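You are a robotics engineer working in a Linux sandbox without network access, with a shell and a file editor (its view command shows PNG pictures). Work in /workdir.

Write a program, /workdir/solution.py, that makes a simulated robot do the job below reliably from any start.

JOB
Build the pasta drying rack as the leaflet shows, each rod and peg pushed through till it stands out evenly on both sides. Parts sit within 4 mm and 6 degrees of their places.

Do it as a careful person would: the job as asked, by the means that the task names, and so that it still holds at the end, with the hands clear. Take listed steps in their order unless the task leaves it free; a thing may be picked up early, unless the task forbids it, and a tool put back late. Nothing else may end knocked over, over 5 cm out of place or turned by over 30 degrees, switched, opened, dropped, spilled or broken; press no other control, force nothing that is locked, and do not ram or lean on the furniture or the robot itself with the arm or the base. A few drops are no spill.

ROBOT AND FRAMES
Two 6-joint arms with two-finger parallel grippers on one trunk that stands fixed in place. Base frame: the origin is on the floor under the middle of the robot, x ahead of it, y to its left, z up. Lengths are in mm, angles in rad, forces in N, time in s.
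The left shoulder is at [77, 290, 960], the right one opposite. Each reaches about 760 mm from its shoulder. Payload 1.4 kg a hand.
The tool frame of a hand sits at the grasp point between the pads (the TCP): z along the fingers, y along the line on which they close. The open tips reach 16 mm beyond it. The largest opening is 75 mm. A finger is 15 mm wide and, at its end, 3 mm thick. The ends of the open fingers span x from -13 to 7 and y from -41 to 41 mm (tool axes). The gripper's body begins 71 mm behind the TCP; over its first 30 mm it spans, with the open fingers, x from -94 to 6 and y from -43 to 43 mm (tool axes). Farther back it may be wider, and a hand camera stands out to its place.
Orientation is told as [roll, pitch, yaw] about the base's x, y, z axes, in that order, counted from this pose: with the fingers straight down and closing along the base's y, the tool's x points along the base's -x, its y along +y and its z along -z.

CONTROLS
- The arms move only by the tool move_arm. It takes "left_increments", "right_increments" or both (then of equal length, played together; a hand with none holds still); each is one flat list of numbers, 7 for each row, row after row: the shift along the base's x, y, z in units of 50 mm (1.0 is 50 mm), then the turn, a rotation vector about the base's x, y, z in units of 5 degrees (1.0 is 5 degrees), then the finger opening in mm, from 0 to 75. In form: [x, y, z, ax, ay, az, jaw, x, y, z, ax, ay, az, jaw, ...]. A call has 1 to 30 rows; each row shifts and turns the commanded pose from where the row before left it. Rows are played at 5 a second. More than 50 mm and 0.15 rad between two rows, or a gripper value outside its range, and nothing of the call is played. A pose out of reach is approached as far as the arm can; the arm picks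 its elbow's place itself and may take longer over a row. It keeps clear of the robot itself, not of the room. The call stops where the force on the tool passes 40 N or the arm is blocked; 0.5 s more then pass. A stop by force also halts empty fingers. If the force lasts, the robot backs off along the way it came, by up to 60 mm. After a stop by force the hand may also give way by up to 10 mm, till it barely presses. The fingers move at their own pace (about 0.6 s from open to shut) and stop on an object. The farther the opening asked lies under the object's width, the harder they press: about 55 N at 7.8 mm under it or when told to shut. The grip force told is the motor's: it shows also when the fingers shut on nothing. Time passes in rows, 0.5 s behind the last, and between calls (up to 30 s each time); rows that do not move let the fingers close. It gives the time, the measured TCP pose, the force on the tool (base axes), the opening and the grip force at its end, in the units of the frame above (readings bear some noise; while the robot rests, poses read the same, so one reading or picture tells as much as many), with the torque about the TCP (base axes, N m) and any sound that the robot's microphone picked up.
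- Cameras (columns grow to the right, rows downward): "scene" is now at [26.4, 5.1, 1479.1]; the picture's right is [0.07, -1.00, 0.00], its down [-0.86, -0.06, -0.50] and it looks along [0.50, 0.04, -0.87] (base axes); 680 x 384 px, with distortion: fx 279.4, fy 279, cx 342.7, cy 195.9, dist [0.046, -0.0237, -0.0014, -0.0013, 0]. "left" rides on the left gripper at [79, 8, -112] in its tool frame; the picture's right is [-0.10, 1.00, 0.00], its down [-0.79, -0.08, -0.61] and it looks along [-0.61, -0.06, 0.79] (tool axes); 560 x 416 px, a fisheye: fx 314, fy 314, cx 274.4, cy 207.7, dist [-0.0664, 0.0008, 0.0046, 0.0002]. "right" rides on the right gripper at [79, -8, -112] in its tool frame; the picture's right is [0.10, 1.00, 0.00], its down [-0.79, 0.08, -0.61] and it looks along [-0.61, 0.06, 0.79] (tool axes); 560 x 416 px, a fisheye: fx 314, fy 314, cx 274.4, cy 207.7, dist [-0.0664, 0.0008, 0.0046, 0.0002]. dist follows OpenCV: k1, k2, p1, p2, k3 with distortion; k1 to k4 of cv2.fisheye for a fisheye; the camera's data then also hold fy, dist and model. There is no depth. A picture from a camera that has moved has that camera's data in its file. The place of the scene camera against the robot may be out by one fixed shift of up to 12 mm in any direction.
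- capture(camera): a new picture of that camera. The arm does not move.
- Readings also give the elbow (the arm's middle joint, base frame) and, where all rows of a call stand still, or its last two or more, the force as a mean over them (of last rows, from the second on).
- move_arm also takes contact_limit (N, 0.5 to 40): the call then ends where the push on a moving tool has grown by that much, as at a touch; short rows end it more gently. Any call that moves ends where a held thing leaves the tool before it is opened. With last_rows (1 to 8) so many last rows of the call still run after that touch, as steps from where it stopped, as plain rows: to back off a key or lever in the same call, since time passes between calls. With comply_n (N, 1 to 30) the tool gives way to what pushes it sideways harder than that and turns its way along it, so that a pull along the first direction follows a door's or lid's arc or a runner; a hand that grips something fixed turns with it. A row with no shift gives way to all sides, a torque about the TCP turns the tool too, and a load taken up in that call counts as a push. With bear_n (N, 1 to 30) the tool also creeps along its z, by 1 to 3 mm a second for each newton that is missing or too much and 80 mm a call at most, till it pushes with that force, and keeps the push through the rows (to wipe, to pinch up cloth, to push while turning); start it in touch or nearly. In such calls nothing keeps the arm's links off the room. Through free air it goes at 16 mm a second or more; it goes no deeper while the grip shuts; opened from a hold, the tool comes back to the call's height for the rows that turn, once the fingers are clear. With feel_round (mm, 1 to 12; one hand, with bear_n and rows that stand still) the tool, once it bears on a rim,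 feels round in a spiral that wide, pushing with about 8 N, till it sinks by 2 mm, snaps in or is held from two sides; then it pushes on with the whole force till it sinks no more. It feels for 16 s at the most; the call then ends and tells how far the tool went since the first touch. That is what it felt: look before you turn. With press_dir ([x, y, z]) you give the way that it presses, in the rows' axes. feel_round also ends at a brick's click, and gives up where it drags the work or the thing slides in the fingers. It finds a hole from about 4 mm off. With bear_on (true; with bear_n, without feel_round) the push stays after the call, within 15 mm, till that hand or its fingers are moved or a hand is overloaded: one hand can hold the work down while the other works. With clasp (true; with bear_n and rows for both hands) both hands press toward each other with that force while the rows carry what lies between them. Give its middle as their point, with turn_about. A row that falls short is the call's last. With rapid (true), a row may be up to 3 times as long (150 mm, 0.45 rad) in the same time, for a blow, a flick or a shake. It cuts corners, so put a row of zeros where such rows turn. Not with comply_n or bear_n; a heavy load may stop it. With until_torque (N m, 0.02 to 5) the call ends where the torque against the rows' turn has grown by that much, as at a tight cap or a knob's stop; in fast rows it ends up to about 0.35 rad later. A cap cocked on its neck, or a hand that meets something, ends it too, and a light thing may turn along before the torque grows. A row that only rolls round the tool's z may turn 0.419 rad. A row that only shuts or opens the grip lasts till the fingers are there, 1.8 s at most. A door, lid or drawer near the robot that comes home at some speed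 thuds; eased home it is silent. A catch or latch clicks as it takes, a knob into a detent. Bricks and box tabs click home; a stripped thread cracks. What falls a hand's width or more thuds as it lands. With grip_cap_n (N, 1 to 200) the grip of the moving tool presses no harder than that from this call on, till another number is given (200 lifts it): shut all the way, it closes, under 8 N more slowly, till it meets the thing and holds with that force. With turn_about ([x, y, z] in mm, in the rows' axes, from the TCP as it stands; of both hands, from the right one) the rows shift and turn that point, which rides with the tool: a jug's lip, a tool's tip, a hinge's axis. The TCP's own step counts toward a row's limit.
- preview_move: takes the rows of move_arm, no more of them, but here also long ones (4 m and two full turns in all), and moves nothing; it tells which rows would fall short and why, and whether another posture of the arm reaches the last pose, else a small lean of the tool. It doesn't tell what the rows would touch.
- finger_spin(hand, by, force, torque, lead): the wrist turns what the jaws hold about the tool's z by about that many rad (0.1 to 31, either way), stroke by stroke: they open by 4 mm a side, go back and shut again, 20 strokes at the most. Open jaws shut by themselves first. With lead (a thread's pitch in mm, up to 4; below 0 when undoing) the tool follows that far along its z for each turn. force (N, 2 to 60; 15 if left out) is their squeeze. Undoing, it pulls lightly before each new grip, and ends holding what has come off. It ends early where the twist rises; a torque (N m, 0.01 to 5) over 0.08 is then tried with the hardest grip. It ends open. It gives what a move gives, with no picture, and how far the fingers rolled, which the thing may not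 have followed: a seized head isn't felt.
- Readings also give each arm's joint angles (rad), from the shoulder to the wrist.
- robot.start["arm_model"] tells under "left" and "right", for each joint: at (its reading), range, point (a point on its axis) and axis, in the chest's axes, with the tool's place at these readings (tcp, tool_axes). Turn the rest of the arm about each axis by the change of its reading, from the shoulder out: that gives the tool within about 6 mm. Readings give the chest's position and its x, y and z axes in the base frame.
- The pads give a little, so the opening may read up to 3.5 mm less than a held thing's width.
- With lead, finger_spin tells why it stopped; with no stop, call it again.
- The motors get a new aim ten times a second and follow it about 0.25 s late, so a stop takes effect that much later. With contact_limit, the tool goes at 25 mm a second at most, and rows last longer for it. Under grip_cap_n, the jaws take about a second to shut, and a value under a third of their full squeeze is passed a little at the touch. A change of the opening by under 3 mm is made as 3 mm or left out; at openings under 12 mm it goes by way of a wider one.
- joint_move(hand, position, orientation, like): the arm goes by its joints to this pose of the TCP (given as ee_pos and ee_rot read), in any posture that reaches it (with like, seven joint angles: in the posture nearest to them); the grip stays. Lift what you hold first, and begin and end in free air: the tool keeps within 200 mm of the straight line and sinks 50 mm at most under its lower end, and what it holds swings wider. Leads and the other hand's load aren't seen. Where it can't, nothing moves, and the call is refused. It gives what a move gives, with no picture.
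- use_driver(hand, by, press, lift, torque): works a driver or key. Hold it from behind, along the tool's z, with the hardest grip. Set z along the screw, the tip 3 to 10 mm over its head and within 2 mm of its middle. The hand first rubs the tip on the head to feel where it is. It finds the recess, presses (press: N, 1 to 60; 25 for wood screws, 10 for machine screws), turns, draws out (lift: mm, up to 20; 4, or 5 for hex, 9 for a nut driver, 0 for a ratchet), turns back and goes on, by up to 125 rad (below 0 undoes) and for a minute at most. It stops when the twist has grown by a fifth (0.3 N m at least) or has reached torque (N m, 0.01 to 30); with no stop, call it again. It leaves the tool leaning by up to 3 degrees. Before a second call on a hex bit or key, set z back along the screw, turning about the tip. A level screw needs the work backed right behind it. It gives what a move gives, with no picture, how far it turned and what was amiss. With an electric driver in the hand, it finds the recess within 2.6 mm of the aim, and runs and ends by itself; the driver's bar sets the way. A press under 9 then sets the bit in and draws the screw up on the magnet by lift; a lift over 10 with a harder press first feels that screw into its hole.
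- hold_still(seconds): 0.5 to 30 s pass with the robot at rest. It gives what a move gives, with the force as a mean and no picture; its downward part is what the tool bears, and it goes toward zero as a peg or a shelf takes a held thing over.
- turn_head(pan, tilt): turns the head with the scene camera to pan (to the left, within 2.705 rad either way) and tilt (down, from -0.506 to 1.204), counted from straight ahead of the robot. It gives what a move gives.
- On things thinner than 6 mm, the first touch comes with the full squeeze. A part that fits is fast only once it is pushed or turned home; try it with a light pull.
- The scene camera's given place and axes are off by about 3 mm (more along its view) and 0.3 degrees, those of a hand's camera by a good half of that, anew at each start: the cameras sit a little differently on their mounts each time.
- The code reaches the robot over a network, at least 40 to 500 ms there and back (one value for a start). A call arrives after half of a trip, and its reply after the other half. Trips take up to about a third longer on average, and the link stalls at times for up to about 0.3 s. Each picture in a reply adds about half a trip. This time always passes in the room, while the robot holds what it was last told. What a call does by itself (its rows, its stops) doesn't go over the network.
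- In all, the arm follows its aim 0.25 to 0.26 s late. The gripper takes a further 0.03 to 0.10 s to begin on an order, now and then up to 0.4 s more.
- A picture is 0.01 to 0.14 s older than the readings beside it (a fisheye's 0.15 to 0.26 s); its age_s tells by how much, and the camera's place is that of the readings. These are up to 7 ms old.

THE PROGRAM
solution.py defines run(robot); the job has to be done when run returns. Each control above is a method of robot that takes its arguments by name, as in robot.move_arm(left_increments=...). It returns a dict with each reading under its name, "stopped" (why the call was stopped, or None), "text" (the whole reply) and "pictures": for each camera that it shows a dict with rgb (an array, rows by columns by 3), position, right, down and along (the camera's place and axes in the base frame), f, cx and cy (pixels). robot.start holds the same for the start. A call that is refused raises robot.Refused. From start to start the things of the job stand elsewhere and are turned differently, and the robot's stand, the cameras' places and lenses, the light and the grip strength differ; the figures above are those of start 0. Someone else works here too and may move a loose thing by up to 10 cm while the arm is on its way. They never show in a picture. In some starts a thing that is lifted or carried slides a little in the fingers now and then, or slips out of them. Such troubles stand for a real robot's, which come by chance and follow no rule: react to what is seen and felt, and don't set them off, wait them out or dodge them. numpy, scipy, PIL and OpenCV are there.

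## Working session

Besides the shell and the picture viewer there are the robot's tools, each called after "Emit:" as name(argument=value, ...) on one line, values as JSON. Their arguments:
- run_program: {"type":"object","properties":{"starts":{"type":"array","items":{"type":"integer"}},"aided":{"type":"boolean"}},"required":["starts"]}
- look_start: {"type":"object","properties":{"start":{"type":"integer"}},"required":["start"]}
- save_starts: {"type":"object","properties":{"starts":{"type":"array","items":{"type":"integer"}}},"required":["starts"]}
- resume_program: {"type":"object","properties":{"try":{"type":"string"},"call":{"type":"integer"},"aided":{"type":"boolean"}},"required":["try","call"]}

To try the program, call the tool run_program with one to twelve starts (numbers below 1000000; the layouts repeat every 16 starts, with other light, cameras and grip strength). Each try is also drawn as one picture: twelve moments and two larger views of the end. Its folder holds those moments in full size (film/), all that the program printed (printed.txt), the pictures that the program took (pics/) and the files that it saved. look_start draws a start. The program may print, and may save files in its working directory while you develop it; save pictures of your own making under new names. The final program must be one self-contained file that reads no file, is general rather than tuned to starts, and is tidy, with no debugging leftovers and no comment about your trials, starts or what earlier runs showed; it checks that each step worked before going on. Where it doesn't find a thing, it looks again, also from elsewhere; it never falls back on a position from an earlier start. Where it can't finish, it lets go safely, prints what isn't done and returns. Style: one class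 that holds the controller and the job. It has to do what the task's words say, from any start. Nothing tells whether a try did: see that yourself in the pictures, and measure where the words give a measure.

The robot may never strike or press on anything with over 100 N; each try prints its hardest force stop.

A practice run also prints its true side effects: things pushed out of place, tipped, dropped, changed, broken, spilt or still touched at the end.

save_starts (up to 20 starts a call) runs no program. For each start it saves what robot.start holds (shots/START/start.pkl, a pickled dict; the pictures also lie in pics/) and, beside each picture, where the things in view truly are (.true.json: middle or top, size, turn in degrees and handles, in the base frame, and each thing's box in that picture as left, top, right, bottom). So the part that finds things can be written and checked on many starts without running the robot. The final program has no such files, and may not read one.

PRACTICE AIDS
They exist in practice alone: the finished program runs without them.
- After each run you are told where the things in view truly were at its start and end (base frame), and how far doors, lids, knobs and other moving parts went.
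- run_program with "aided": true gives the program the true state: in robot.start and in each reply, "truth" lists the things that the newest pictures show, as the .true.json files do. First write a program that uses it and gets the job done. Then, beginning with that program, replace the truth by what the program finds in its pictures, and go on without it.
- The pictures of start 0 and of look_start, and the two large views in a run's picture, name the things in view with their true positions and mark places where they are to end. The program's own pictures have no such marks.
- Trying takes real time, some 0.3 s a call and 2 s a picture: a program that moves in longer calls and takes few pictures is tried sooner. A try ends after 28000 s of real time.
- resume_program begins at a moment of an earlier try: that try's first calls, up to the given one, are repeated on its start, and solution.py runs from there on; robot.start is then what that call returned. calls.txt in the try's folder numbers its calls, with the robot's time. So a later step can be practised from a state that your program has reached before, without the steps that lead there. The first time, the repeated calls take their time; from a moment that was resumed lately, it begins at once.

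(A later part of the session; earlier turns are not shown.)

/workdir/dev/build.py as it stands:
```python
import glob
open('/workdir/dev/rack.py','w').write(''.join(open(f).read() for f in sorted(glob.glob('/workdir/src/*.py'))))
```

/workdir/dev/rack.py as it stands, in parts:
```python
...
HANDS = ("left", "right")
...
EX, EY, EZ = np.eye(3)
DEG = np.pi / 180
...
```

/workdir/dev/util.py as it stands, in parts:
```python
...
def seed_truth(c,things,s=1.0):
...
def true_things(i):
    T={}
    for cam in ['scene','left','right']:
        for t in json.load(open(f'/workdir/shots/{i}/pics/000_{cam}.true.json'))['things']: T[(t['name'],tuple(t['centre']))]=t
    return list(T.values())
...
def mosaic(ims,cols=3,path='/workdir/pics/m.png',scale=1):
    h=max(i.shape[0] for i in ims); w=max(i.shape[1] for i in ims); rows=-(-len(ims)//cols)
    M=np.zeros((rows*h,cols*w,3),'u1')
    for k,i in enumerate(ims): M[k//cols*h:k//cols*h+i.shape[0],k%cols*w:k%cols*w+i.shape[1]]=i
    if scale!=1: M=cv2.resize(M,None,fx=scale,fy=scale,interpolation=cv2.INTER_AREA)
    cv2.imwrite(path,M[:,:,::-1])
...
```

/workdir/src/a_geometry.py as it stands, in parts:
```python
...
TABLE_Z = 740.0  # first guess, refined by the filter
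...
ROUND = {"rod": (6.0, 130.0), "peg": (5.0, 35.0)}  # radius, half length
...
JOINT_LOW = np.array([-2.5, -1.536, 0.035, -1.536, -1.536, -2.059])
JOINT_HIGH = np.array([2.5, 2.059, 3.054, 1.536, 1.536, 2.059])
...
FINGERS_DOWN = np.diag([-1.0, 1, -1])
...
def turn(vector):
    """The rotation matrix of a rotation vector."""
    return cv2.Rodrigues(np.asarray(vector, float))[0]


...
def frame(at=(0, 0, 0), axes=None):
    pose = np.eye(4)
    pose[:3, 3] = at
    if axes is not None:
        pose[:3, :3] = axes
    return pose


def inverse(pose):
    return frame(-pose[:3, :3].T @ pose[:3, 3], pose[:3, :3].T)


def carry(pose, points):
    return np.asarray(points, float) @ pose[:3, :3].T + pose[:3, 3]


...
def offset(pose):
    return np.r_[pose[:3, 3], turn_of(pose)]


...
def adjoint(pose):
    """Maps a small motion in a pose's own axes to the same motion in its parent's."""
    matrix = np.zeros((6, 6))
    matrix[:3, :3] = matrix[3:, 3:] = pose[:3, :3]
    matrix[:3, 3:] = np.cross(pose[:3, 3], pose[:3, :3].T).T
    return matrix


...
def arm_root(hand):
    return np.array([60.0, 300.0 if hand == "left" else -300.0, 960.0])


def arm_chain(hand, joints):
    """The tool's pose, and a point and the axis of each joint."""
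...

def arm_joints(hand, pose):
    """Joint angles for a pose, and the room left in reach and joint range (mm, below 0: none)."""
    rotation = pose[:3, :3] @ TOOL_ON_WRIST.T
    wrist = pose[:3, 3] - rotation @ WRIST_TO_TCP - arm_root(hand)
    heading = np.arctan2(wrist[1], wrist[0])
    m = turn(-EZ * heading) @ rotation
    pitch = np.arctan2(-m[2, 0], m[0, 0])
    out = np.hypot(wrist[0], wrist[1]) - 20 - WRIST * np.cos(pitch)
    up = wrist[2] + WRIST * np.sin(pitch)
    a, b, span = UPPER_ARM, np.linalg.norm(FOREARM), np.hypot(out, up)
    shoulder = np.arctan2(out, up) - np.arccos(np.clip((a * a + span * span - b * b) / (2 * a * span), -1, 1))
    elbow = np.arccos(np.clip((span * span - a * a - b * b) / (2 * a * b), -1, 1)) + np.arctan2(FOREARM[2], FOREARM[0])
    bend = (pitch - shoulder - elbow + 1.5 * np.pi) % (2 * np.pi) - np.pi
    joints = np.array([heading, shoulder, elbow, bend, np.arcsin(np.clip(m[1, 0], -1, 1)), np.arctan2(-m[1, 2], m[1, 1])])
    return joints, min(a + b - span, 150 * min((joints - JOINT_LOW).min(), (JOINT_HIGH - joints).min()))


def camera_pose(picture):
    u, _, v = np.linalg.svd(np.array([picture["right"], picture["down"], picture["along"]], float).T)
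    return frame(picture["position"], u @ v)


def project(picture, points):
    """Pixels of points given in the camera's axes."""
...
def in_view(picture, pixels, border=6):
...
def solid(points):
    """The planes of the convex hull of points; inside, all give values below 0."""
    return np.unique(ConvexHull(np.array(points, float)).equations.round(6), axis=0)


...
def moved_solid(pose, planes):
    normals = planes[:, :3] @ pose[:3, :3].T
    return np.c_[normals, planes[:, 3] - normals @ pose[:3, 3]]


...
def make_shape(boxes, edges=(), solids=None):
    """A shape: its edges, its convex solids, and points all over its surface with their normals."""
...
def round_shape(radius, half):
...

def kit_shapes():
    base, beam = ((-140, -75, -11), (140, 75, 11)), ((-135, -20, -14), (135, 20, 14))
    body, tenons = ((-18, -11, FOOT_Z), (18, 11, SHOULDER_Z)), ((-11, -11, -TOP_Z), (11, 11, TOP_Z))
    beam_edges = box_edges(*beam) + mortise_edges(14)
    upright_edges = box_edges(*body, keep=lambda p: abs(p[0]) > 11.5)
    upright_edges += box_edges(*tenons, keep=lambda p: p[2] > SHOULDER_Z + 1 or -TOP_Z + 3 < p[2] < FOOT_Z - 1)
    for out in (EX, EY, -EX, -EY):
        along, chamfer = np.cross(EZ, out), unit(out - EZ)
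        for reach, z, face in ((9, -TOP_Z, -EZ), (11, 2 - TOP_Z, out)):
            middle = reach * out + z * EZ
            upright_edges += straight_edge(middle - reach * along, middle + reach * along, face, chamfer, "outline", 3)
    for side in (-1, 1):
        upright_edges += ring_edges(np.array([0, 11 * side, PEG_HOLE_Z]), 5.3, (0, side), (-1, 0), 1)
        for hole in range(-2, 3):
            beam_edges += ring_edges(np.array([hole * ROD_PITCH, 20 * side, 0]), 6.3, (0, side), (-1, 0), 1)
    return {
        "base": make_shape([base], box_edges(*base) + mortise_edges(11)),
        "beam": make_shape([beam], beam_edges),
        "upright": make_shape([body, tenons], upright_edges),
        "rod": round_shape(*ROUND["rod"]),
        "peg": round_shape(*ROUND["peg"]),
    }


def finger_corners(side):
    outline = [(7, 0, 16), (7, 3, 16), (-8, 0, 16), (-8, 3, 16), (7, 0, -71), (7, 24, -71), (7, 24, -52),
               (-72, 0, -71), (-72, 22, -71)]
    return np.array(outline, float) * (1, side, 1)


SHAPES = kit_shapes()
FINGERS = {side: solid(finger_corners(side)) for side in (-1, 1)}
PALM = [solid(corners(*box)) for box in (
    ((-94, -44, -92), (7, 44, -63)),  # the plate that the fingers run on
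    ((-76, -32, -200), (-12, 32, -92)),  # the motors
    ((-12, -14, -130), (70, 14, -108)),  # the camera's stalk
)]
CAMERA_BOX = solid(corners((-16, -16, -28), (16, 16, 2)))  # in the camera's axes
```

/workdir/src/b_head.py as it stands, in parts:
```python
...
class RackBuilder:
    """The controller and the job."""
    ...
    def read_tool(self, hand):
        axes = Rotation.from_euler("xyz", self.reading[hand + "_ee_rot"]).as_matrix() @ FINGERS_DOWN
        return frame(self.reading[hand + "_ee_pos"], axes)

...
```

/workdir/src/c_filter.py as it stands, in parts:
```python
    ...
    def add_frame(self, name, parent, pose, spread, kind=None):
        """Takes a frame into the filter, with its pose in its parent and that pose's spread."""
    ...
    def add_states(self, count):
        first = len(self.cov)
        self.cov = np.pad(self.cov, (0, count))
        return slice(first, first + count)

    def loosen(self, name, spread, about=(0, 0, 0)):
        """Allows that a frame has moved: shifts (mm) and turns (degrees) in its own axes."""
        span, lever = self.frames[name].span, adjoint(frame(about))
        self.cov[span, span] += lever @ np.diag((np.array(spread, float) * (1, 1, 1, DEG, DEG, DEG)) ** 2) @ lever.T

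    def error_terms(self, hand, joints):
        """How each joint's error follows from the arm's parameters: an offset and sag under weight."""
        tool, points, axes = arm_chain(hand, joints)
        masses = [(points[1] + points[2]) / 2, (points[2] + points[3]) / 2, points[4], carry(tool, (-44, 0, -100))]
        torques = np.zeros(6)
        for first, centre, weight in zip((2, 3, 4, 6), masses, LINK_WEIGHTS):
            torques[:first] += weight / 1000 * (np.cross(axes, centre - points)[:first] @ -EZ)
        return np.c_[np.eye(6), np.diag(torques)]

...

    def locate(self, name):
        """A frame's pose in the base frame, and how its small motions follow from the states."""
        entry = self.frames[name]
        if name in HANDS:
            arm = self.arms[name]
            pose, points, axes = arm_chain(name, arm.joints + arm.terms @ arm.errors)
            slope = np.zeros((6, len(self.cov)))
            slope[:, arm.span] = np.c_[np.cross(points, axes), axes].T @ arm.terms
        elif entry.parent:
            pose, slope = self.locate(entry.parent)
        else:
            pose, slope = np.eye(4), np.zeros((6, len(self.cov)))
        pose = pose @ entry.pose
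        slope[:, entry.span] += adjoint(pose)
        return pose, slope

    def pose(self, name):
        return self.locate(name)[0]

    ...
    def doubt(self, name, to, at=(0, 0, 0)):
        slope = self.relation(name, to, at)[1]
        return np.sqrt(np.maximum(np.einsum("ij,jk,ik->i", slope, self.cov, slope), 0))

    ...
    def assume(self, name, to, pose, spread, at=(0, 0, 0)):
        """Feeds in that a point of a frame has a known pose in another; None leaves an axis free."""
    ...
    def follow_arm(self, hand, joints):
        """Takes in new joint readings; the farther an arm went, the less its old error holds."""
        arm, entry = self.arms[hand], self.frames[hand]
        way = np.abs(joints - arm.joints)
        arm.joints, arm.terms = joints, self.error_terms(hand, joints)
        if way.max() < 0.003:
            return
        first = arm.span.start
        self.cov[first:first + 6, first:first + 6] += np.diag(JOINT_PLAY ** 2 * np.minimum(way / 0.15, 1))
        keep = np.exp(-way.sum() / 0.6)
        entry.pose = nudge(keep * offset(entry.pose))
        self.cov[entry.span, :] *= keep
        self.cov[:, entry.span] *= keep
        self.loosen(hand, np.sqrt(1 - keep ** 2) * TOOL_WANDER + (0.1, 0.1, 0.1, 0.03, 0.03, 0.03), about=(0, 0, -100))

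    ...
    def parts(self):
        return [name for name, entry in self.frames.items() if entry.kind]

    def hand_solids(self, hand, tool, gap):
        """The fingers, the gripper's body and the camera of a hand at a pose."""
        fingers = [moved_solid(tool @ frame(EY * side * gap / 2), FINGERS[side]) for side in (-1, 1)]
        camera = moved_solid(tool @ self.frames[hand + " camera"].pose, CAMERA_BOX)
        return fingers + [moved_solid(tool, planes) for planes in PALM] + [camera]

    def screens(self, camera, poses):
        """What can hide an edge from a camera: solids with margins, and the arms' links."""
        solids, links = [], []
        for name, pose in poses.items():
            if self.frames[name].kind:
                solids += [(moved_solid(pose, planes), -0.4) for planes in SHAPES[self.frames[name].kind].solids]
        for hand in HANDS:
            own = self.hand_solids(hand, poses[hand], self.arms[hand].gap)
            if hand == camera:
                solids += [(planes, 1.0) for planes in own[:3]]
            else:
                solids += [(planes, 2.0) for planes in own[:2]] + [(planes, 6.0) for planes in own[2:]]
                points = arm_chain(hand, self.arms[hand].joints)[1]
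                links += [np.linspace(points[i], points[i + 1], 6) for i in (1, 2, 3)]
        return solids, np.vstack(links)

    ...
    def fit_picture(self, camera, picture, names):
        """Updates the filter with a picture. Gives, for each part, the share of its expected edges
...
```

```bash
cd /workdir/dev && cat ctl.py; cat ../start0/pics/000_left.json | head -c 900; echo; python - <<'EOF'
from util import *
for i in range(16):
    T=true_things(i)
    s=''
    for t in T:
        if t['name'] in('rack base','top beam','upright','peg rest','rod rest','leaflet'): s+=f" {t['name'].split()[0][:3]}{tuple(int(v) for v in t['centre'][:2])},{t['yaw']:.0f}"
    print(i,s)
print({t['name']:(t['centre'],t.get('size'),t.get('yaw')) for t in true_things(0)})
EOF
```

```text
from lib import *
import time
class Ctl:
    def __init__(s,robot):
        s.robot=robot; s.r=robot.start; s.log=[('start',robot.start)]; s.jaw={h:s.r[h+'_finger_gap'] for h in('left','right')}
        for h in s.jaw: s.jaw[h]=75 if s.jaw[h]>70 else 0
    def T(s,h): return ee(s.r,h)
    def q(s,h): return canon(h,s.r[h+'_joint angles'])
    def play(s,h,poses,start=None,**kw):
        prev=s.T(h) if start is None else start; rows=[]
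        for T in poses:
            rows+=list((T[:3,3]-prev[:3,3])/50)+list(np.degrees(logR(T[:3,:3]@prev[:3,:3].T))/5)+[s.jaw[h]]; prev=T
        s.r=s.robot.move_arm(**{h+'_increments':[float(x) for x in rows]},**kw); s.log.append(('move',s.r,h,poses))
        if s.r['stopped']: print('STOP',s.r['stopped'])
        return s.r
    def line(s,A,B,step=30,ang=0.1):
        d=B[:3,3]-A[:3,3]; w=logR(B[:3,:3]@A[:3,:3].T)
        n=int(max(1,np.ceil(np.linalg.norm(d)/step),np.ceil(np.linalg.norm(w)/ang)))
        return [T_(rv(w*k/n)@A[:3,:3],A[:3,3]+d*k/n) for k in range(1,n+1)]
    def goto(s,h,T,step=30,**kw):
        q,sl,mg=ik(h,T)
        if sl<0 or mg<0: print('UNREACH',h,T[:3,3],round(sl),np.degrees(q).round()); return
        P=s.line(s.T(h),T,step)
        for i in range(0,len(P),30): s.play(h,P[i:i+30],start=P[i-1] if i else None,**kw)
    def err(s,h,T):
        E=s.T(h); return np.r_[E[:3,3]-T[:3,3],np.degrees(logR(E[:3,:3]@T[:3,:3].T))]
    def cap(s,c):
        r=s.robot.capture(camera=c); s.log.append(('cap',r,c,s.r)); return r['pictures'][c]
    def save(s): pickle.dump(s.log,open('log.pkl','wb'))
{"position": [226.3, 143.5, 1126.4], "right": [0.1033, 0.9944, -0.0237], "down": [0.7745, -0.0655, 0.6292], "along": [0.6242, -0.0833, -0.7768], "f": 314.0, "cx": 274.4, "cy": 207.7, "fy": 314.0, "dist": [-0.0664, 0.0008, 0.0046, 0.0002], "model": "fisheye", "age_s": 0.222}
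0  rac(559, 46),-95 top(587, 208),-92 upr(537, 305),6 upr(534, 408),20 rod(432, -261),-93
1  rac(517, -121),-104 top(450, 41),92 upr(502, 140),10 upr(507, 271),-16 rod(409, -417),-80
2  rac(409, -81),94 top(435, 73),-93 upr(387, 165),6 upr(376, 271),8 rod(358, -411),-89
3  rac(421, 91),-113 top(381, 265),-91 upr(466, 364),3 upr(455, 431),4 rod(354, -223),-99
4  rac(479, 59),-78 top(591, 211),-96 upr(563, 310),-4 upr(455, 428),-1 rod(462, -265),-98 peg(658, -106),-87
5  rac(450, -25),-70 top(357, 165),-94 upr(381, 241),2 upr(400, 306),4 rod(377, -338),-90 peg(565, -220),-96
6  rac(557, -41),104 top(509, 122),-81 upr(528, 214),5 upr(544, 313),-11 rod(492, -339),-92
7  rac(507, -36),77 top(448, 150),-98 upr(388, 225),2 upr(448, 381),36 rod(403, -305),-77 peg(619, -221),-127
8  rac(546, -106),-98 top(532, 42),-89 upr(591, 138),-8 upr(566, 251),-12 rod(448, -404),-100
9  rac(560, -60),85 top(577, 130),-97 upr(558, 218),1 upr(536, 325),15 rod(512, -357),-90
10  rac(550, -123),86 top(542, 11),-86 upr(513, 102),14 upr(562, 245),-7 rod(477, -367),-90
11  rac(518, 61),-86 top(554, 258),-91 upr(565, 324),1 upr(642, 428),24 rod(433, -173),-94 peg(630, -112),-89
12  rac(444, -52),108 top(424, 123),-93 upr(488, 208),-7 upr(413, 321),19 rod(386, -353),-105 peg(564, -294),-66
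13  rac(582, -12),88 top(599, 158),-76 upr(549, 269),1 upr(538, 353),-3 rod(477, -248),-98
14  rac(428, 59),86 top(447, 182),89 upr(426, 304),-23 upr(495, 460),0 rod(402, -219),-91
15  rac(546, 90),-94 top(504, 240),-79 upr(500, 329),-3 upr(510, 476),-2 rod(457, -202),-83
{'rack base': ([559.0, 46.0, 751.0], [150.0, 280.0, 22.0], -95.0), 'top beam': ([587.0, 208.0, 754.0], [40.0, 270.0, 28.0], -92.0), 'upright': ([534.0, 408.0, 751.0], [22.0, 36.0, 244.0], 20.0), 'locking peg': ([653.0, -128.0, 761.0], [70.0, 10.0, 10.0], -89.0), 'drying rod': ([508.0, -265.0, 762.0], [260.0, 12.0, 12.0], -93.0), 'rod rest': ([432.0, -261.0, 751.0], [164.0, 190.0, 22.0], -93.0)}
```

```bash
cd /workdir/dev && cat > t5.py <<'EOF'
from util import *
c=RackBuilder.__new__(RackBuilder)
np.set_printoptions(precision=1)
for st in (0,4,13):
    log=pickle.load(open(f'../runs/007_start{st}/log.pkl','rb'))
    for h in HANDS:
        rows=[]; last=None
        for e in log:
            if e[0]=='move' and e[2]==h:
                qc=arm_joints(h,e[3][-1])[0]; c.reading=e[1]; q=arm_joints(h,c.read_tool(h))[0]
                if last is not None and np.abs(qc-last).max()>1e-4:
                    rows.append((qc-q,qc-last,np.diag(c.error_terms(h,q)[:,6:]),q))
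                last=qc
        D,M,TQ,Q=map(np.array,zip(*rows))
        txt=''
        for j in range(6):
            k=np.abs(M[:,j])>.06
            A=np.c_[np.ones(k.sum()),np.sign(M[k,j]),TQ[k,j]]
            x=np.linalg.solve(A.T@A+1e-2*np.eye(3),A.T@D[k,j]); r=D[k,j]-A@x
            txt+=' | %.0f %.0f %.1f (%.1f)'%(*(x*1000),r.std()*1000)
        print(st,h[0],len(D),txt)
print(TQ.mean(0),TQ.std(0))
EOF
python t5.py
```

```text
0 l 31  | 1 3 0.0 (1.7) | 6 14 -0.7 (3.7) | 4 8 -1.2 (4.3) | -1 9 1.8 (3.6) | -0 8 -1.8 (3.0) | 3 7 0.0 (3.4)
0 r 33  | -1 4 0.0 (1.5) | -3 14 0.2 (4.4) | 22 11 -4.0 (5.4) | 0 8 -7.7 (4.7) | 2 9 -3.3 (2.9) | -1 8 -0.0 (2.5)
4 l 30  | 1 5 0.0 (1.5) | -6 14 0.3 (3.3) | 6 9 -0.7 (4.0) | 2 10 -7.8 (3.9) | 1 8 -20.2 (1.5) | -2 8 0.0 (2.5)
4 r 36  | 1 4 0.0 (1.5) | -11 14 1.0 (3.8) | -11 10 1.5 (4.3) | 1 9 3.5 (3.7) | 0 9 -6.6 (2.5) | 0 7 -0.0 (2.6)
13 l 36  | -2 5 0.0 (2.0) | -2 15 -0.0 (3.4) | -4 8 0.8 (5.3) | -3 9 2.9 (4.7) | 2 11 5.4 (2.2) | 0 9 0.0 (2.8)
13 r 39  | 1 3 0.0 (2.9) | -1 12 0.4 (4.1) | -38 10 6.4 (6.2) | 1 8 -2.7 (5.7) | 0 11 13.5 (4.0) | 3 7 -0.0 (2.6)
[ 0.   8.1  5.4  0.6 -0.   0. ] [0.  2.4 0.2 0.3 0.1 0. ]
```

View /workdir/runs/007_start4/film.png

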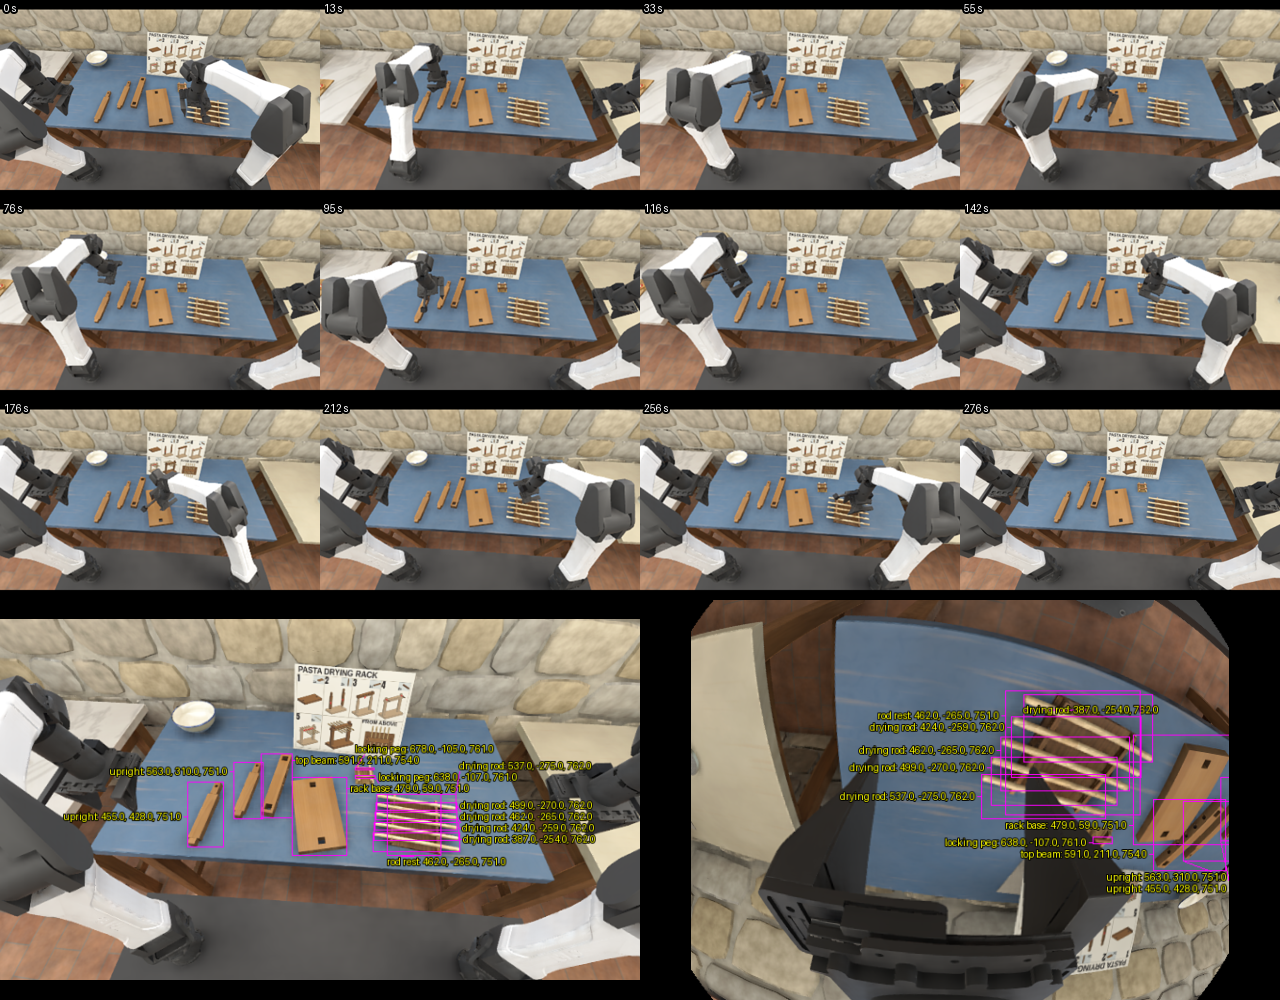

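```bash
cd /workdir/dev && cat > t6.py <<'EOF'
from util import *
out=pickle.load(open('calib.pkl','rb'))
ims=[]
for st in (4,):
    log=pickle.load(open(f'../runs/007_start{st}/log.pkl','rb'))
    caps=[e for e in log if e[0]=='cap' and e[2]!='scene']; R=[r for r in out if r['st']==st]
    T={t['name']:t for t in true_things(st)}
    for name in ('peg rest','rod rest'):
        t=T[name]; P=frame(t['centre'],turn(EZ*(t['yaw']+90)*DEG)); print(t)
        cand=[]
        for e,r in zip(caps,R):
            if e[2]!='right' or r['sh']<.88: continue
            p=e[1]['pictures']['right']; loc=carry(inverse(r['C']),P[:3,3]); px=project(p,loc)
            if in_view(p,px,50) and px[1]<260: cand.append((np.linalg.norm(loc),p,r['C'],px))
        cand.sort(key=lambda a:a[0])
        for d,p,C,px in cand[:4:2] if name=='peg rest' else cand[1:5:2]:
            z=4 if name=='peg rest' else 2
            im=cv2.resize(np.ascontiguousarray(p['rgb']),None,fx=z,fy=z,interpolation=cv2.INTER_CUBIC)
            sx,sy=t['size'][1]/2,t['size'][0]/2
            for h in (0,5,10):
                for q in project(p,carry(inverse(C)@P,[(a*sx,b*sy,h-11) for a in(-1,1) for b in(-1,1)])): cv2.circle(im,tuple(((q+.5)*z).astype(int)),2,(255,0,0) if h!=5 else (0,255,0),-1)
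            u,v=(px*z).astype(int); im=np.pad(im,((300,300),(330,330),(0,0)))[v+50:v+550,u:u+660]
            ims.append(im[::-1,::-1])
mosaic(ims,2)
EOF
python t6.py
```

```text
{'name': 'peg rest', 'centre': [658.0, -106.0, 750.0], 'size': [68.0, 80.0, 21.0], 'yaw': -87.0, 'tilt': 0, 'foot_top_z': [740.0, 761.0], 'box': [226, 267, 270, 309]}
{'name': 'rod rest', 'centre': [462.0, -265.0, 751.0], 'size': [164.0, 190.0, 22.0], 'yaw': -98.0, 'tilt': 0, 'foot_top_z': [740.0, 762.0], 'box': [92, 77, 228, 245]}
```

View /workdir/pics/m.png

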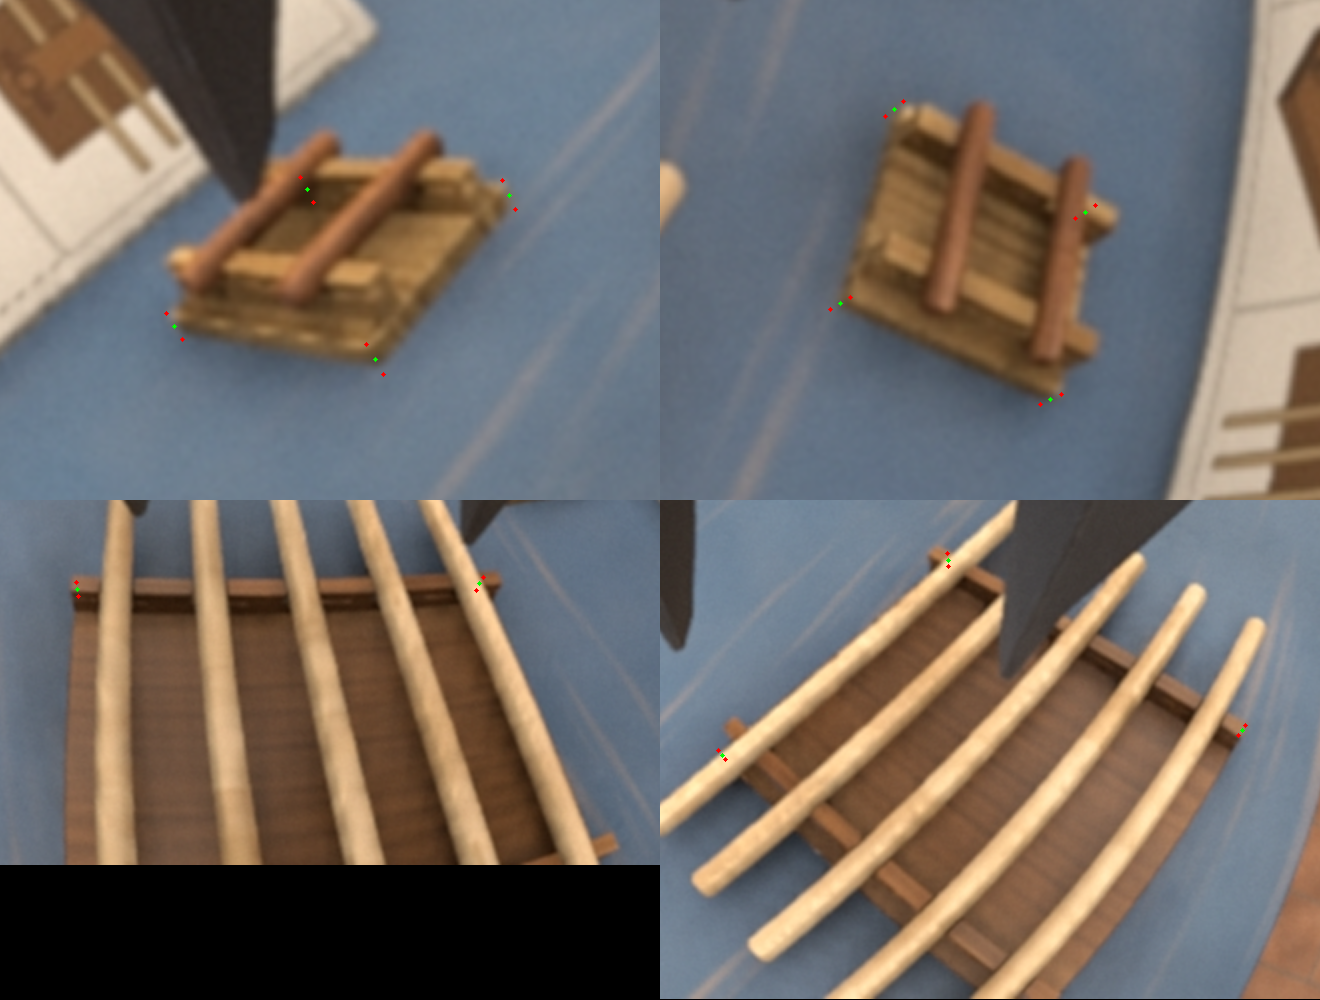

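```bash
cd /workdir
python - <<'EOF'
import re
a=open('src/a_geometry.py').read()
a=a.replace('''def arm_joints(hand, pose):
    """Joint angles for a pose, and the room left in reach and joint range (mm, below 0: none)."""''','''def arm_joints(hand, pose):
    """Joint angles for a pose, and by how much the arm could reach farther."""''')
a=a.replace('''    return joints, min(a + b - span, 150 * min((joints - JOINT_LOW).min(), (JOINT_HIGH - joints).min()))''','''    return joints, a + b - span''')
a=a.replace('''        "peg": round_shape(*ROUND["peg"]),
''','''        "peg": round_shape(*ROUND["peg"]),
        "rod rest": rest_shape(95, 82, 78, 22),
        "peg rest": rest_shape(40, 34, 22, 21),
''')
a=a.replace('''def kit_shapes():''','''def rest_shape(half_x, half_y, rail_y, height):
    """A plate with two rails; its origin lies amid the round parts that it bears."""
    rails = [((-half_x, y - 4, -height), (half_x, y + 4, 0)) for y in (-rail_y, rail_y)]
    return make_shape([((-half_x, -half_y, -height), (half_x, half_y, 6 - height))] + rails)


def kit_shapes():''')
a=a[:a.index('SHAPES = kit_shapes()')]+'''SHAPES = kit_shapes()
FINGERS = {side: solid(finger_corners(side)) for side in (-1, 1)}
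PALM = make_shape((
    ((-94, -44, -92), (7, 44, -63)),  # the plate that the fingers run on
    ((-76, -32, -200), (-12, 32, -92)),  # the motors
    ((-12, -14, -130), (70, 14, -108)),  # the camera's stalk
))
CAMERA_BOX = make_shape([((-16, -16, -28), (16, 16, 2))])  # in the camera's axes
LINK_RADIUS = 45.0
'''
open('src/a_geometry.py','w').write(a)

f=open('src/c_filter.py').read()
i,j=f.index('    def error_terms'),f.index('    def pose(self, name)')
f=f[:i]+'''    def locate(self, name):
        """A frame's pose in the base frame, and how its small motions follow from the states."""
        entry = self.frames[name]
        pose, slope = self.locate(entry.parent) if entry.parent else (np.eye(4), np.zeros((6, len(self.cov))))
        if name in HANDS:
            arm = self.arms[name]
            tool, points, axes = arm_chain(name, arm.joints + arm.errors)
            slope[:, arm.span] = adjoint(pose) @ np.c_[np.cross(points, axes), axes].T
            pose = pose @ tool
        pose = pose @ entry.pose
        slope[:, entry.span] += adjoint(pose)
        return pose, slope

'''+f[j:]
f=f.replace('''        way = np.abs(joints - arm.joints)
        arm.joints, arm.terms = joints, self.error_terms(hand, joints)
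        if way.max() < 0.003:
            return
        first = arm.span.start
        self.cov[first:first + 6, first:first + 6] += np.diag(JOINT_PLAY ** 2 * np.minimum(way / 0.15, 1))
''','''        way, arm.joints = np.abs(joints - arm.joints), joints
        if way.max() < 0.003:
            return
        self.cov[arm.span, arm.span] += np.diag(JOINT_PLAY ** 2 * np.minimum(way / 0.3, 1))
''')
f=f.replace('''        camera = moved_solid(tool @ self.frames[hand + " camera"].pose, CAMERA_BOX)
        return fingers + [moved_solid(tool, planes) for planes in PALM] + [camera]''','''        camera = moved_solid(tool @ self.frames[hand + " camera"].pose, CAMERA_BOX.solids[0])
        return fingers + [moved_solid(tool, planes) for planes in PALM.solids] + [camera]''')
f=f.replace('''                points = arm_chain(hand, self.arms[hand].joints)[1]
                links += [np.linspace(points[i], points[i + 1], 6) for i in (1, 2, 3)]
''','''                links.append(link_centres(hand, self.arms[hand].joints))
''')
open('src/c_filter.py','w').write(f)
a=open('src/a_geometry.py').read()
a=a.replace('''def arm_joints(hand, pose):''','''def link_centres(hand, joints):
    """Centres of balls that fill the arm from the shoulder to the wrist."""
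    points = arm_chain(hand, joints)[1]
    return np.vstack([np.linspace(points[i], points[i + 1], count) for i, count in ((1, 6), (2, 7), (3, 3))])


def arm_joints(hand, pose):''')
open('src/a_geometry.py','w').write(a)
EOF
cat > src/b_head.py <<'EOF'

# The filter's idea of the arms.
JOINT_OFFSET = np.array([0.01, 0.01, 0.012, 0.06, 0.04, 0.06])
JOINT_PLAY = np.array([0.0005, 0.0007, 0.0007, 0.0015, 0.0015, 0.0015])
TOOL_WANDER = np.array([0.9, 0.9, 0.9, 0.2, 0.2, 0.2])
FRICTION_LAG = np.array([4, 14, 9, 9, 9, 8]) / 1000  # how far a moving joint trails its aim
RUN_UP = np.array([8, 18, 18, 18, 10, 10]) / 1000  # the way after which a joint stops repeatably


class Trouble(Exception):
    """A step did not work."""


class RackBuilder:
    """The controller and the job."""

    def __init__(self, robot):
        self.robot, self.reading = robot, robot.start
        self.random = np.random.default_rng(0)
        self.frames, self.arms, self.cov = {}, {}, np.zeros((0, 0))
        self.rests, self.back_wall = {}, 900.0
        self.add_frame("table", None, frame((0, 0, TABLE_Z)), (0, 0, 3, 0, 0, 0))
        self.add_frame("scene camera", None, camera_pose(self.reading["pictures"]["scene"]), (7, 7, 8, 0.35, 0.35, 0.35))
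        for hand in HANDS:
            self.add_arm(hand)

    def add_arm(self, hand):
        """Takes an arm into the filter. Its readings are least off with the fingers down, ahead of the shoulder."""
        tool, gap = self.read_tool(hand), self.reading[hand + "_finger_gap"]
        usual = frame(arm_root(hand) + (330, 0, -100), FINGERS_DOWN)
        arm = self.arms[hand] = SimpleNamespace(
            span=self.add_states(6), errors=np.zeros(6), joints=arm_joints(hand, usual)[0],
            command=tool, drag=np.zeros(6), gap=gap, jaw=float(np.clip(gap, 0, 75)), holds=None)
        self.cov[arm.span, arm.span] = np.diag(JOINT_OFFSET ** 2)
        self.add_frame(hand + " root", None, np.eye(4), np.zeros(6))
        self.loosen(hand + " root", (30, 30, 30, 0.4, 0.9, 0.4), about=arm_root(hand))
        self.add_frame(hand, hand + " root", np.eye(4), np.zeros(6))
        self.assume(hand, "table", inverse(self.pose("table")) @ usual, (4, 4, 4, None, None, None))
        self.loosen(hand, TOOL_WANDER)
        arm.joints = arm_joints(hand, tool)[0]
        mount = inverse(tool) @ camera_pose(self.reading["pictures"][hand])
        self.add_frame(hand + " camera", hand, mount, (1.5, 1.5, 1.5, 0.2, 0.2, 0.2))

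    def read_tool(self, hand):
        axes = Rotation.from_euler("xyz", self.reading[hand + "_ee_rot"]).as_matrix() @ FINGERS_DOWN
        return frame(self.reading[hand + "_ee_pos"], axes)

    def take_reading(self, reply):
        self.reading = reply
        for hand in HANDS:
            self.follow_arm(hand, arm_joints(hand, self.read_tool(hand))[0])
            self.arms[hand].gap = reply[hand + "_finger_gap"]

EOF
python dev/build.py; cd dev; cat > t7.py <<'EOF'
from util import *
for st in (0,4,13):
    log=pickle.load(open(f'../runs/007_start{st}/log.pkl','rb'))
    c=RackBuilder(SimpleNamespace(start=log[0][1])); seed_truth(c,true_things(st),1)
    caps=[e for e in log if e[0]=='cap']; sh=[]; jump=[]
    for k,e in enumerate(caps):
        c.take_reading(e[3]); cam=e[2]; p=e[1]['pictures'][cam]
        A=c.pose(cam+' camera'); d=c.doubt(cam+' camera','table')
        res=c.fit_picture(cam,p,[n for n in c.parts() if 'peg' not in n])
        L=sum(l for s,l in res.values()); sh.append(sum(s*l for s,l in res.values())/max(L,1))
        jump.append(offset(inverse(A)@c.pose(cam+' camera')))
    jump=np.array(jump)*(1,1,1,1/DEG,1/DEG,1/DEG)
    print(st,np.array(sh)); print(jump[6:28].std(0),jump[35:-1].std(0),[(h,(c.arms[h].errors*1000).round()) for h in HANDS])
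EOF
python t7.py
```

```text
0 [0.65 0.94 0.96 0.97 0.91 0.86 0.85 0.8  0.85 0.85 0.98 0.85 0.84 0.73 0.78 0.82 0.94 0.99 0.98 0.93 0.97 0.96 0.83 0.95 0.94 0.8  0.96 0.97 0.96 0.83 0.87 0.86 0.84 0.92 0.91 0.84 0.89 0.89 0.92
 0.88 0.89 0.92 0.98 0.98 0.9  0.9  0.89 0.9  0.94 0.93 0.82 0.91 0.91 0.97 0.99 1.   0.96 0.65]
[0.82 1.1  0.85 0.14 0.16 0.12] [0.75 0.68 0.5  0.14 0.13 0.1 ] [('left', array([  8.,  11.,   5., 112.,   2.,  -6.])), ('right', array([  1.,  -4.,   7., -30.,  -8.,  31.]))]
4 [0.77 0.96 0.97 0.98 0.93 0.93 0.92 0.95 0.89 0.9  0.91 0.88 0.88 0.89 0.92 0.93 0.98 0.87 0.91 0.9  0.94 0.94 0.95 0.89 0.89 0.96 0.95 0.94 0.95 0.98 0.96 0.97 0.96 0.96 0.95 0.98 0.93 0.96 0.97
 0.94 0.94 0.92 0.98 0.97 0.96 0.96 0.98 0.92 0.95 0.94 0.92 0.82 0.82 0.97 0.94 0.96 0.98 0.73]
[0.48 0.57 0.56 0.12 0.19 0.14] [0.64 0.85 1.05 0.15 0.14 0.18] [('left', array([-2.,  2.,  8., 21., 32.,  7.])), ('right', array([  3.,   3.,  14.,  33., -23., -88.]))]
13 [0.79 0.97 0.89 0.88 0.95 0.96 0.94 0.88 0.95 0.94 0.98 0.97 0.96 0.99 0.95 0.94 0.93 0.99 0.99 0.83 0.9  0.87 0.97 0.94 0.94 0.96 0.89 0.91 0.98 0.94 0.95 0.97 0.97 0.98 0.98 0.92 0.96 0.98 0.97
 0.94 0.95 0.95 0.98 0.98 0.97 0.97 0.97 0.92 0.99 0.99 0.97 0.95 0.95 0.96 0.93 0.94 0.95 0.7 ]
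[0.5  0.85 0.83 0.12 0.1  0.12] [0.66 0.63 0.71 0.13 0.17 0.13] [('left', array([ -6.,   8.,   5.,   6.,  40., -67.])), ('right', array([-6.,  7.,  8., 33., 30., 55.]))]
```

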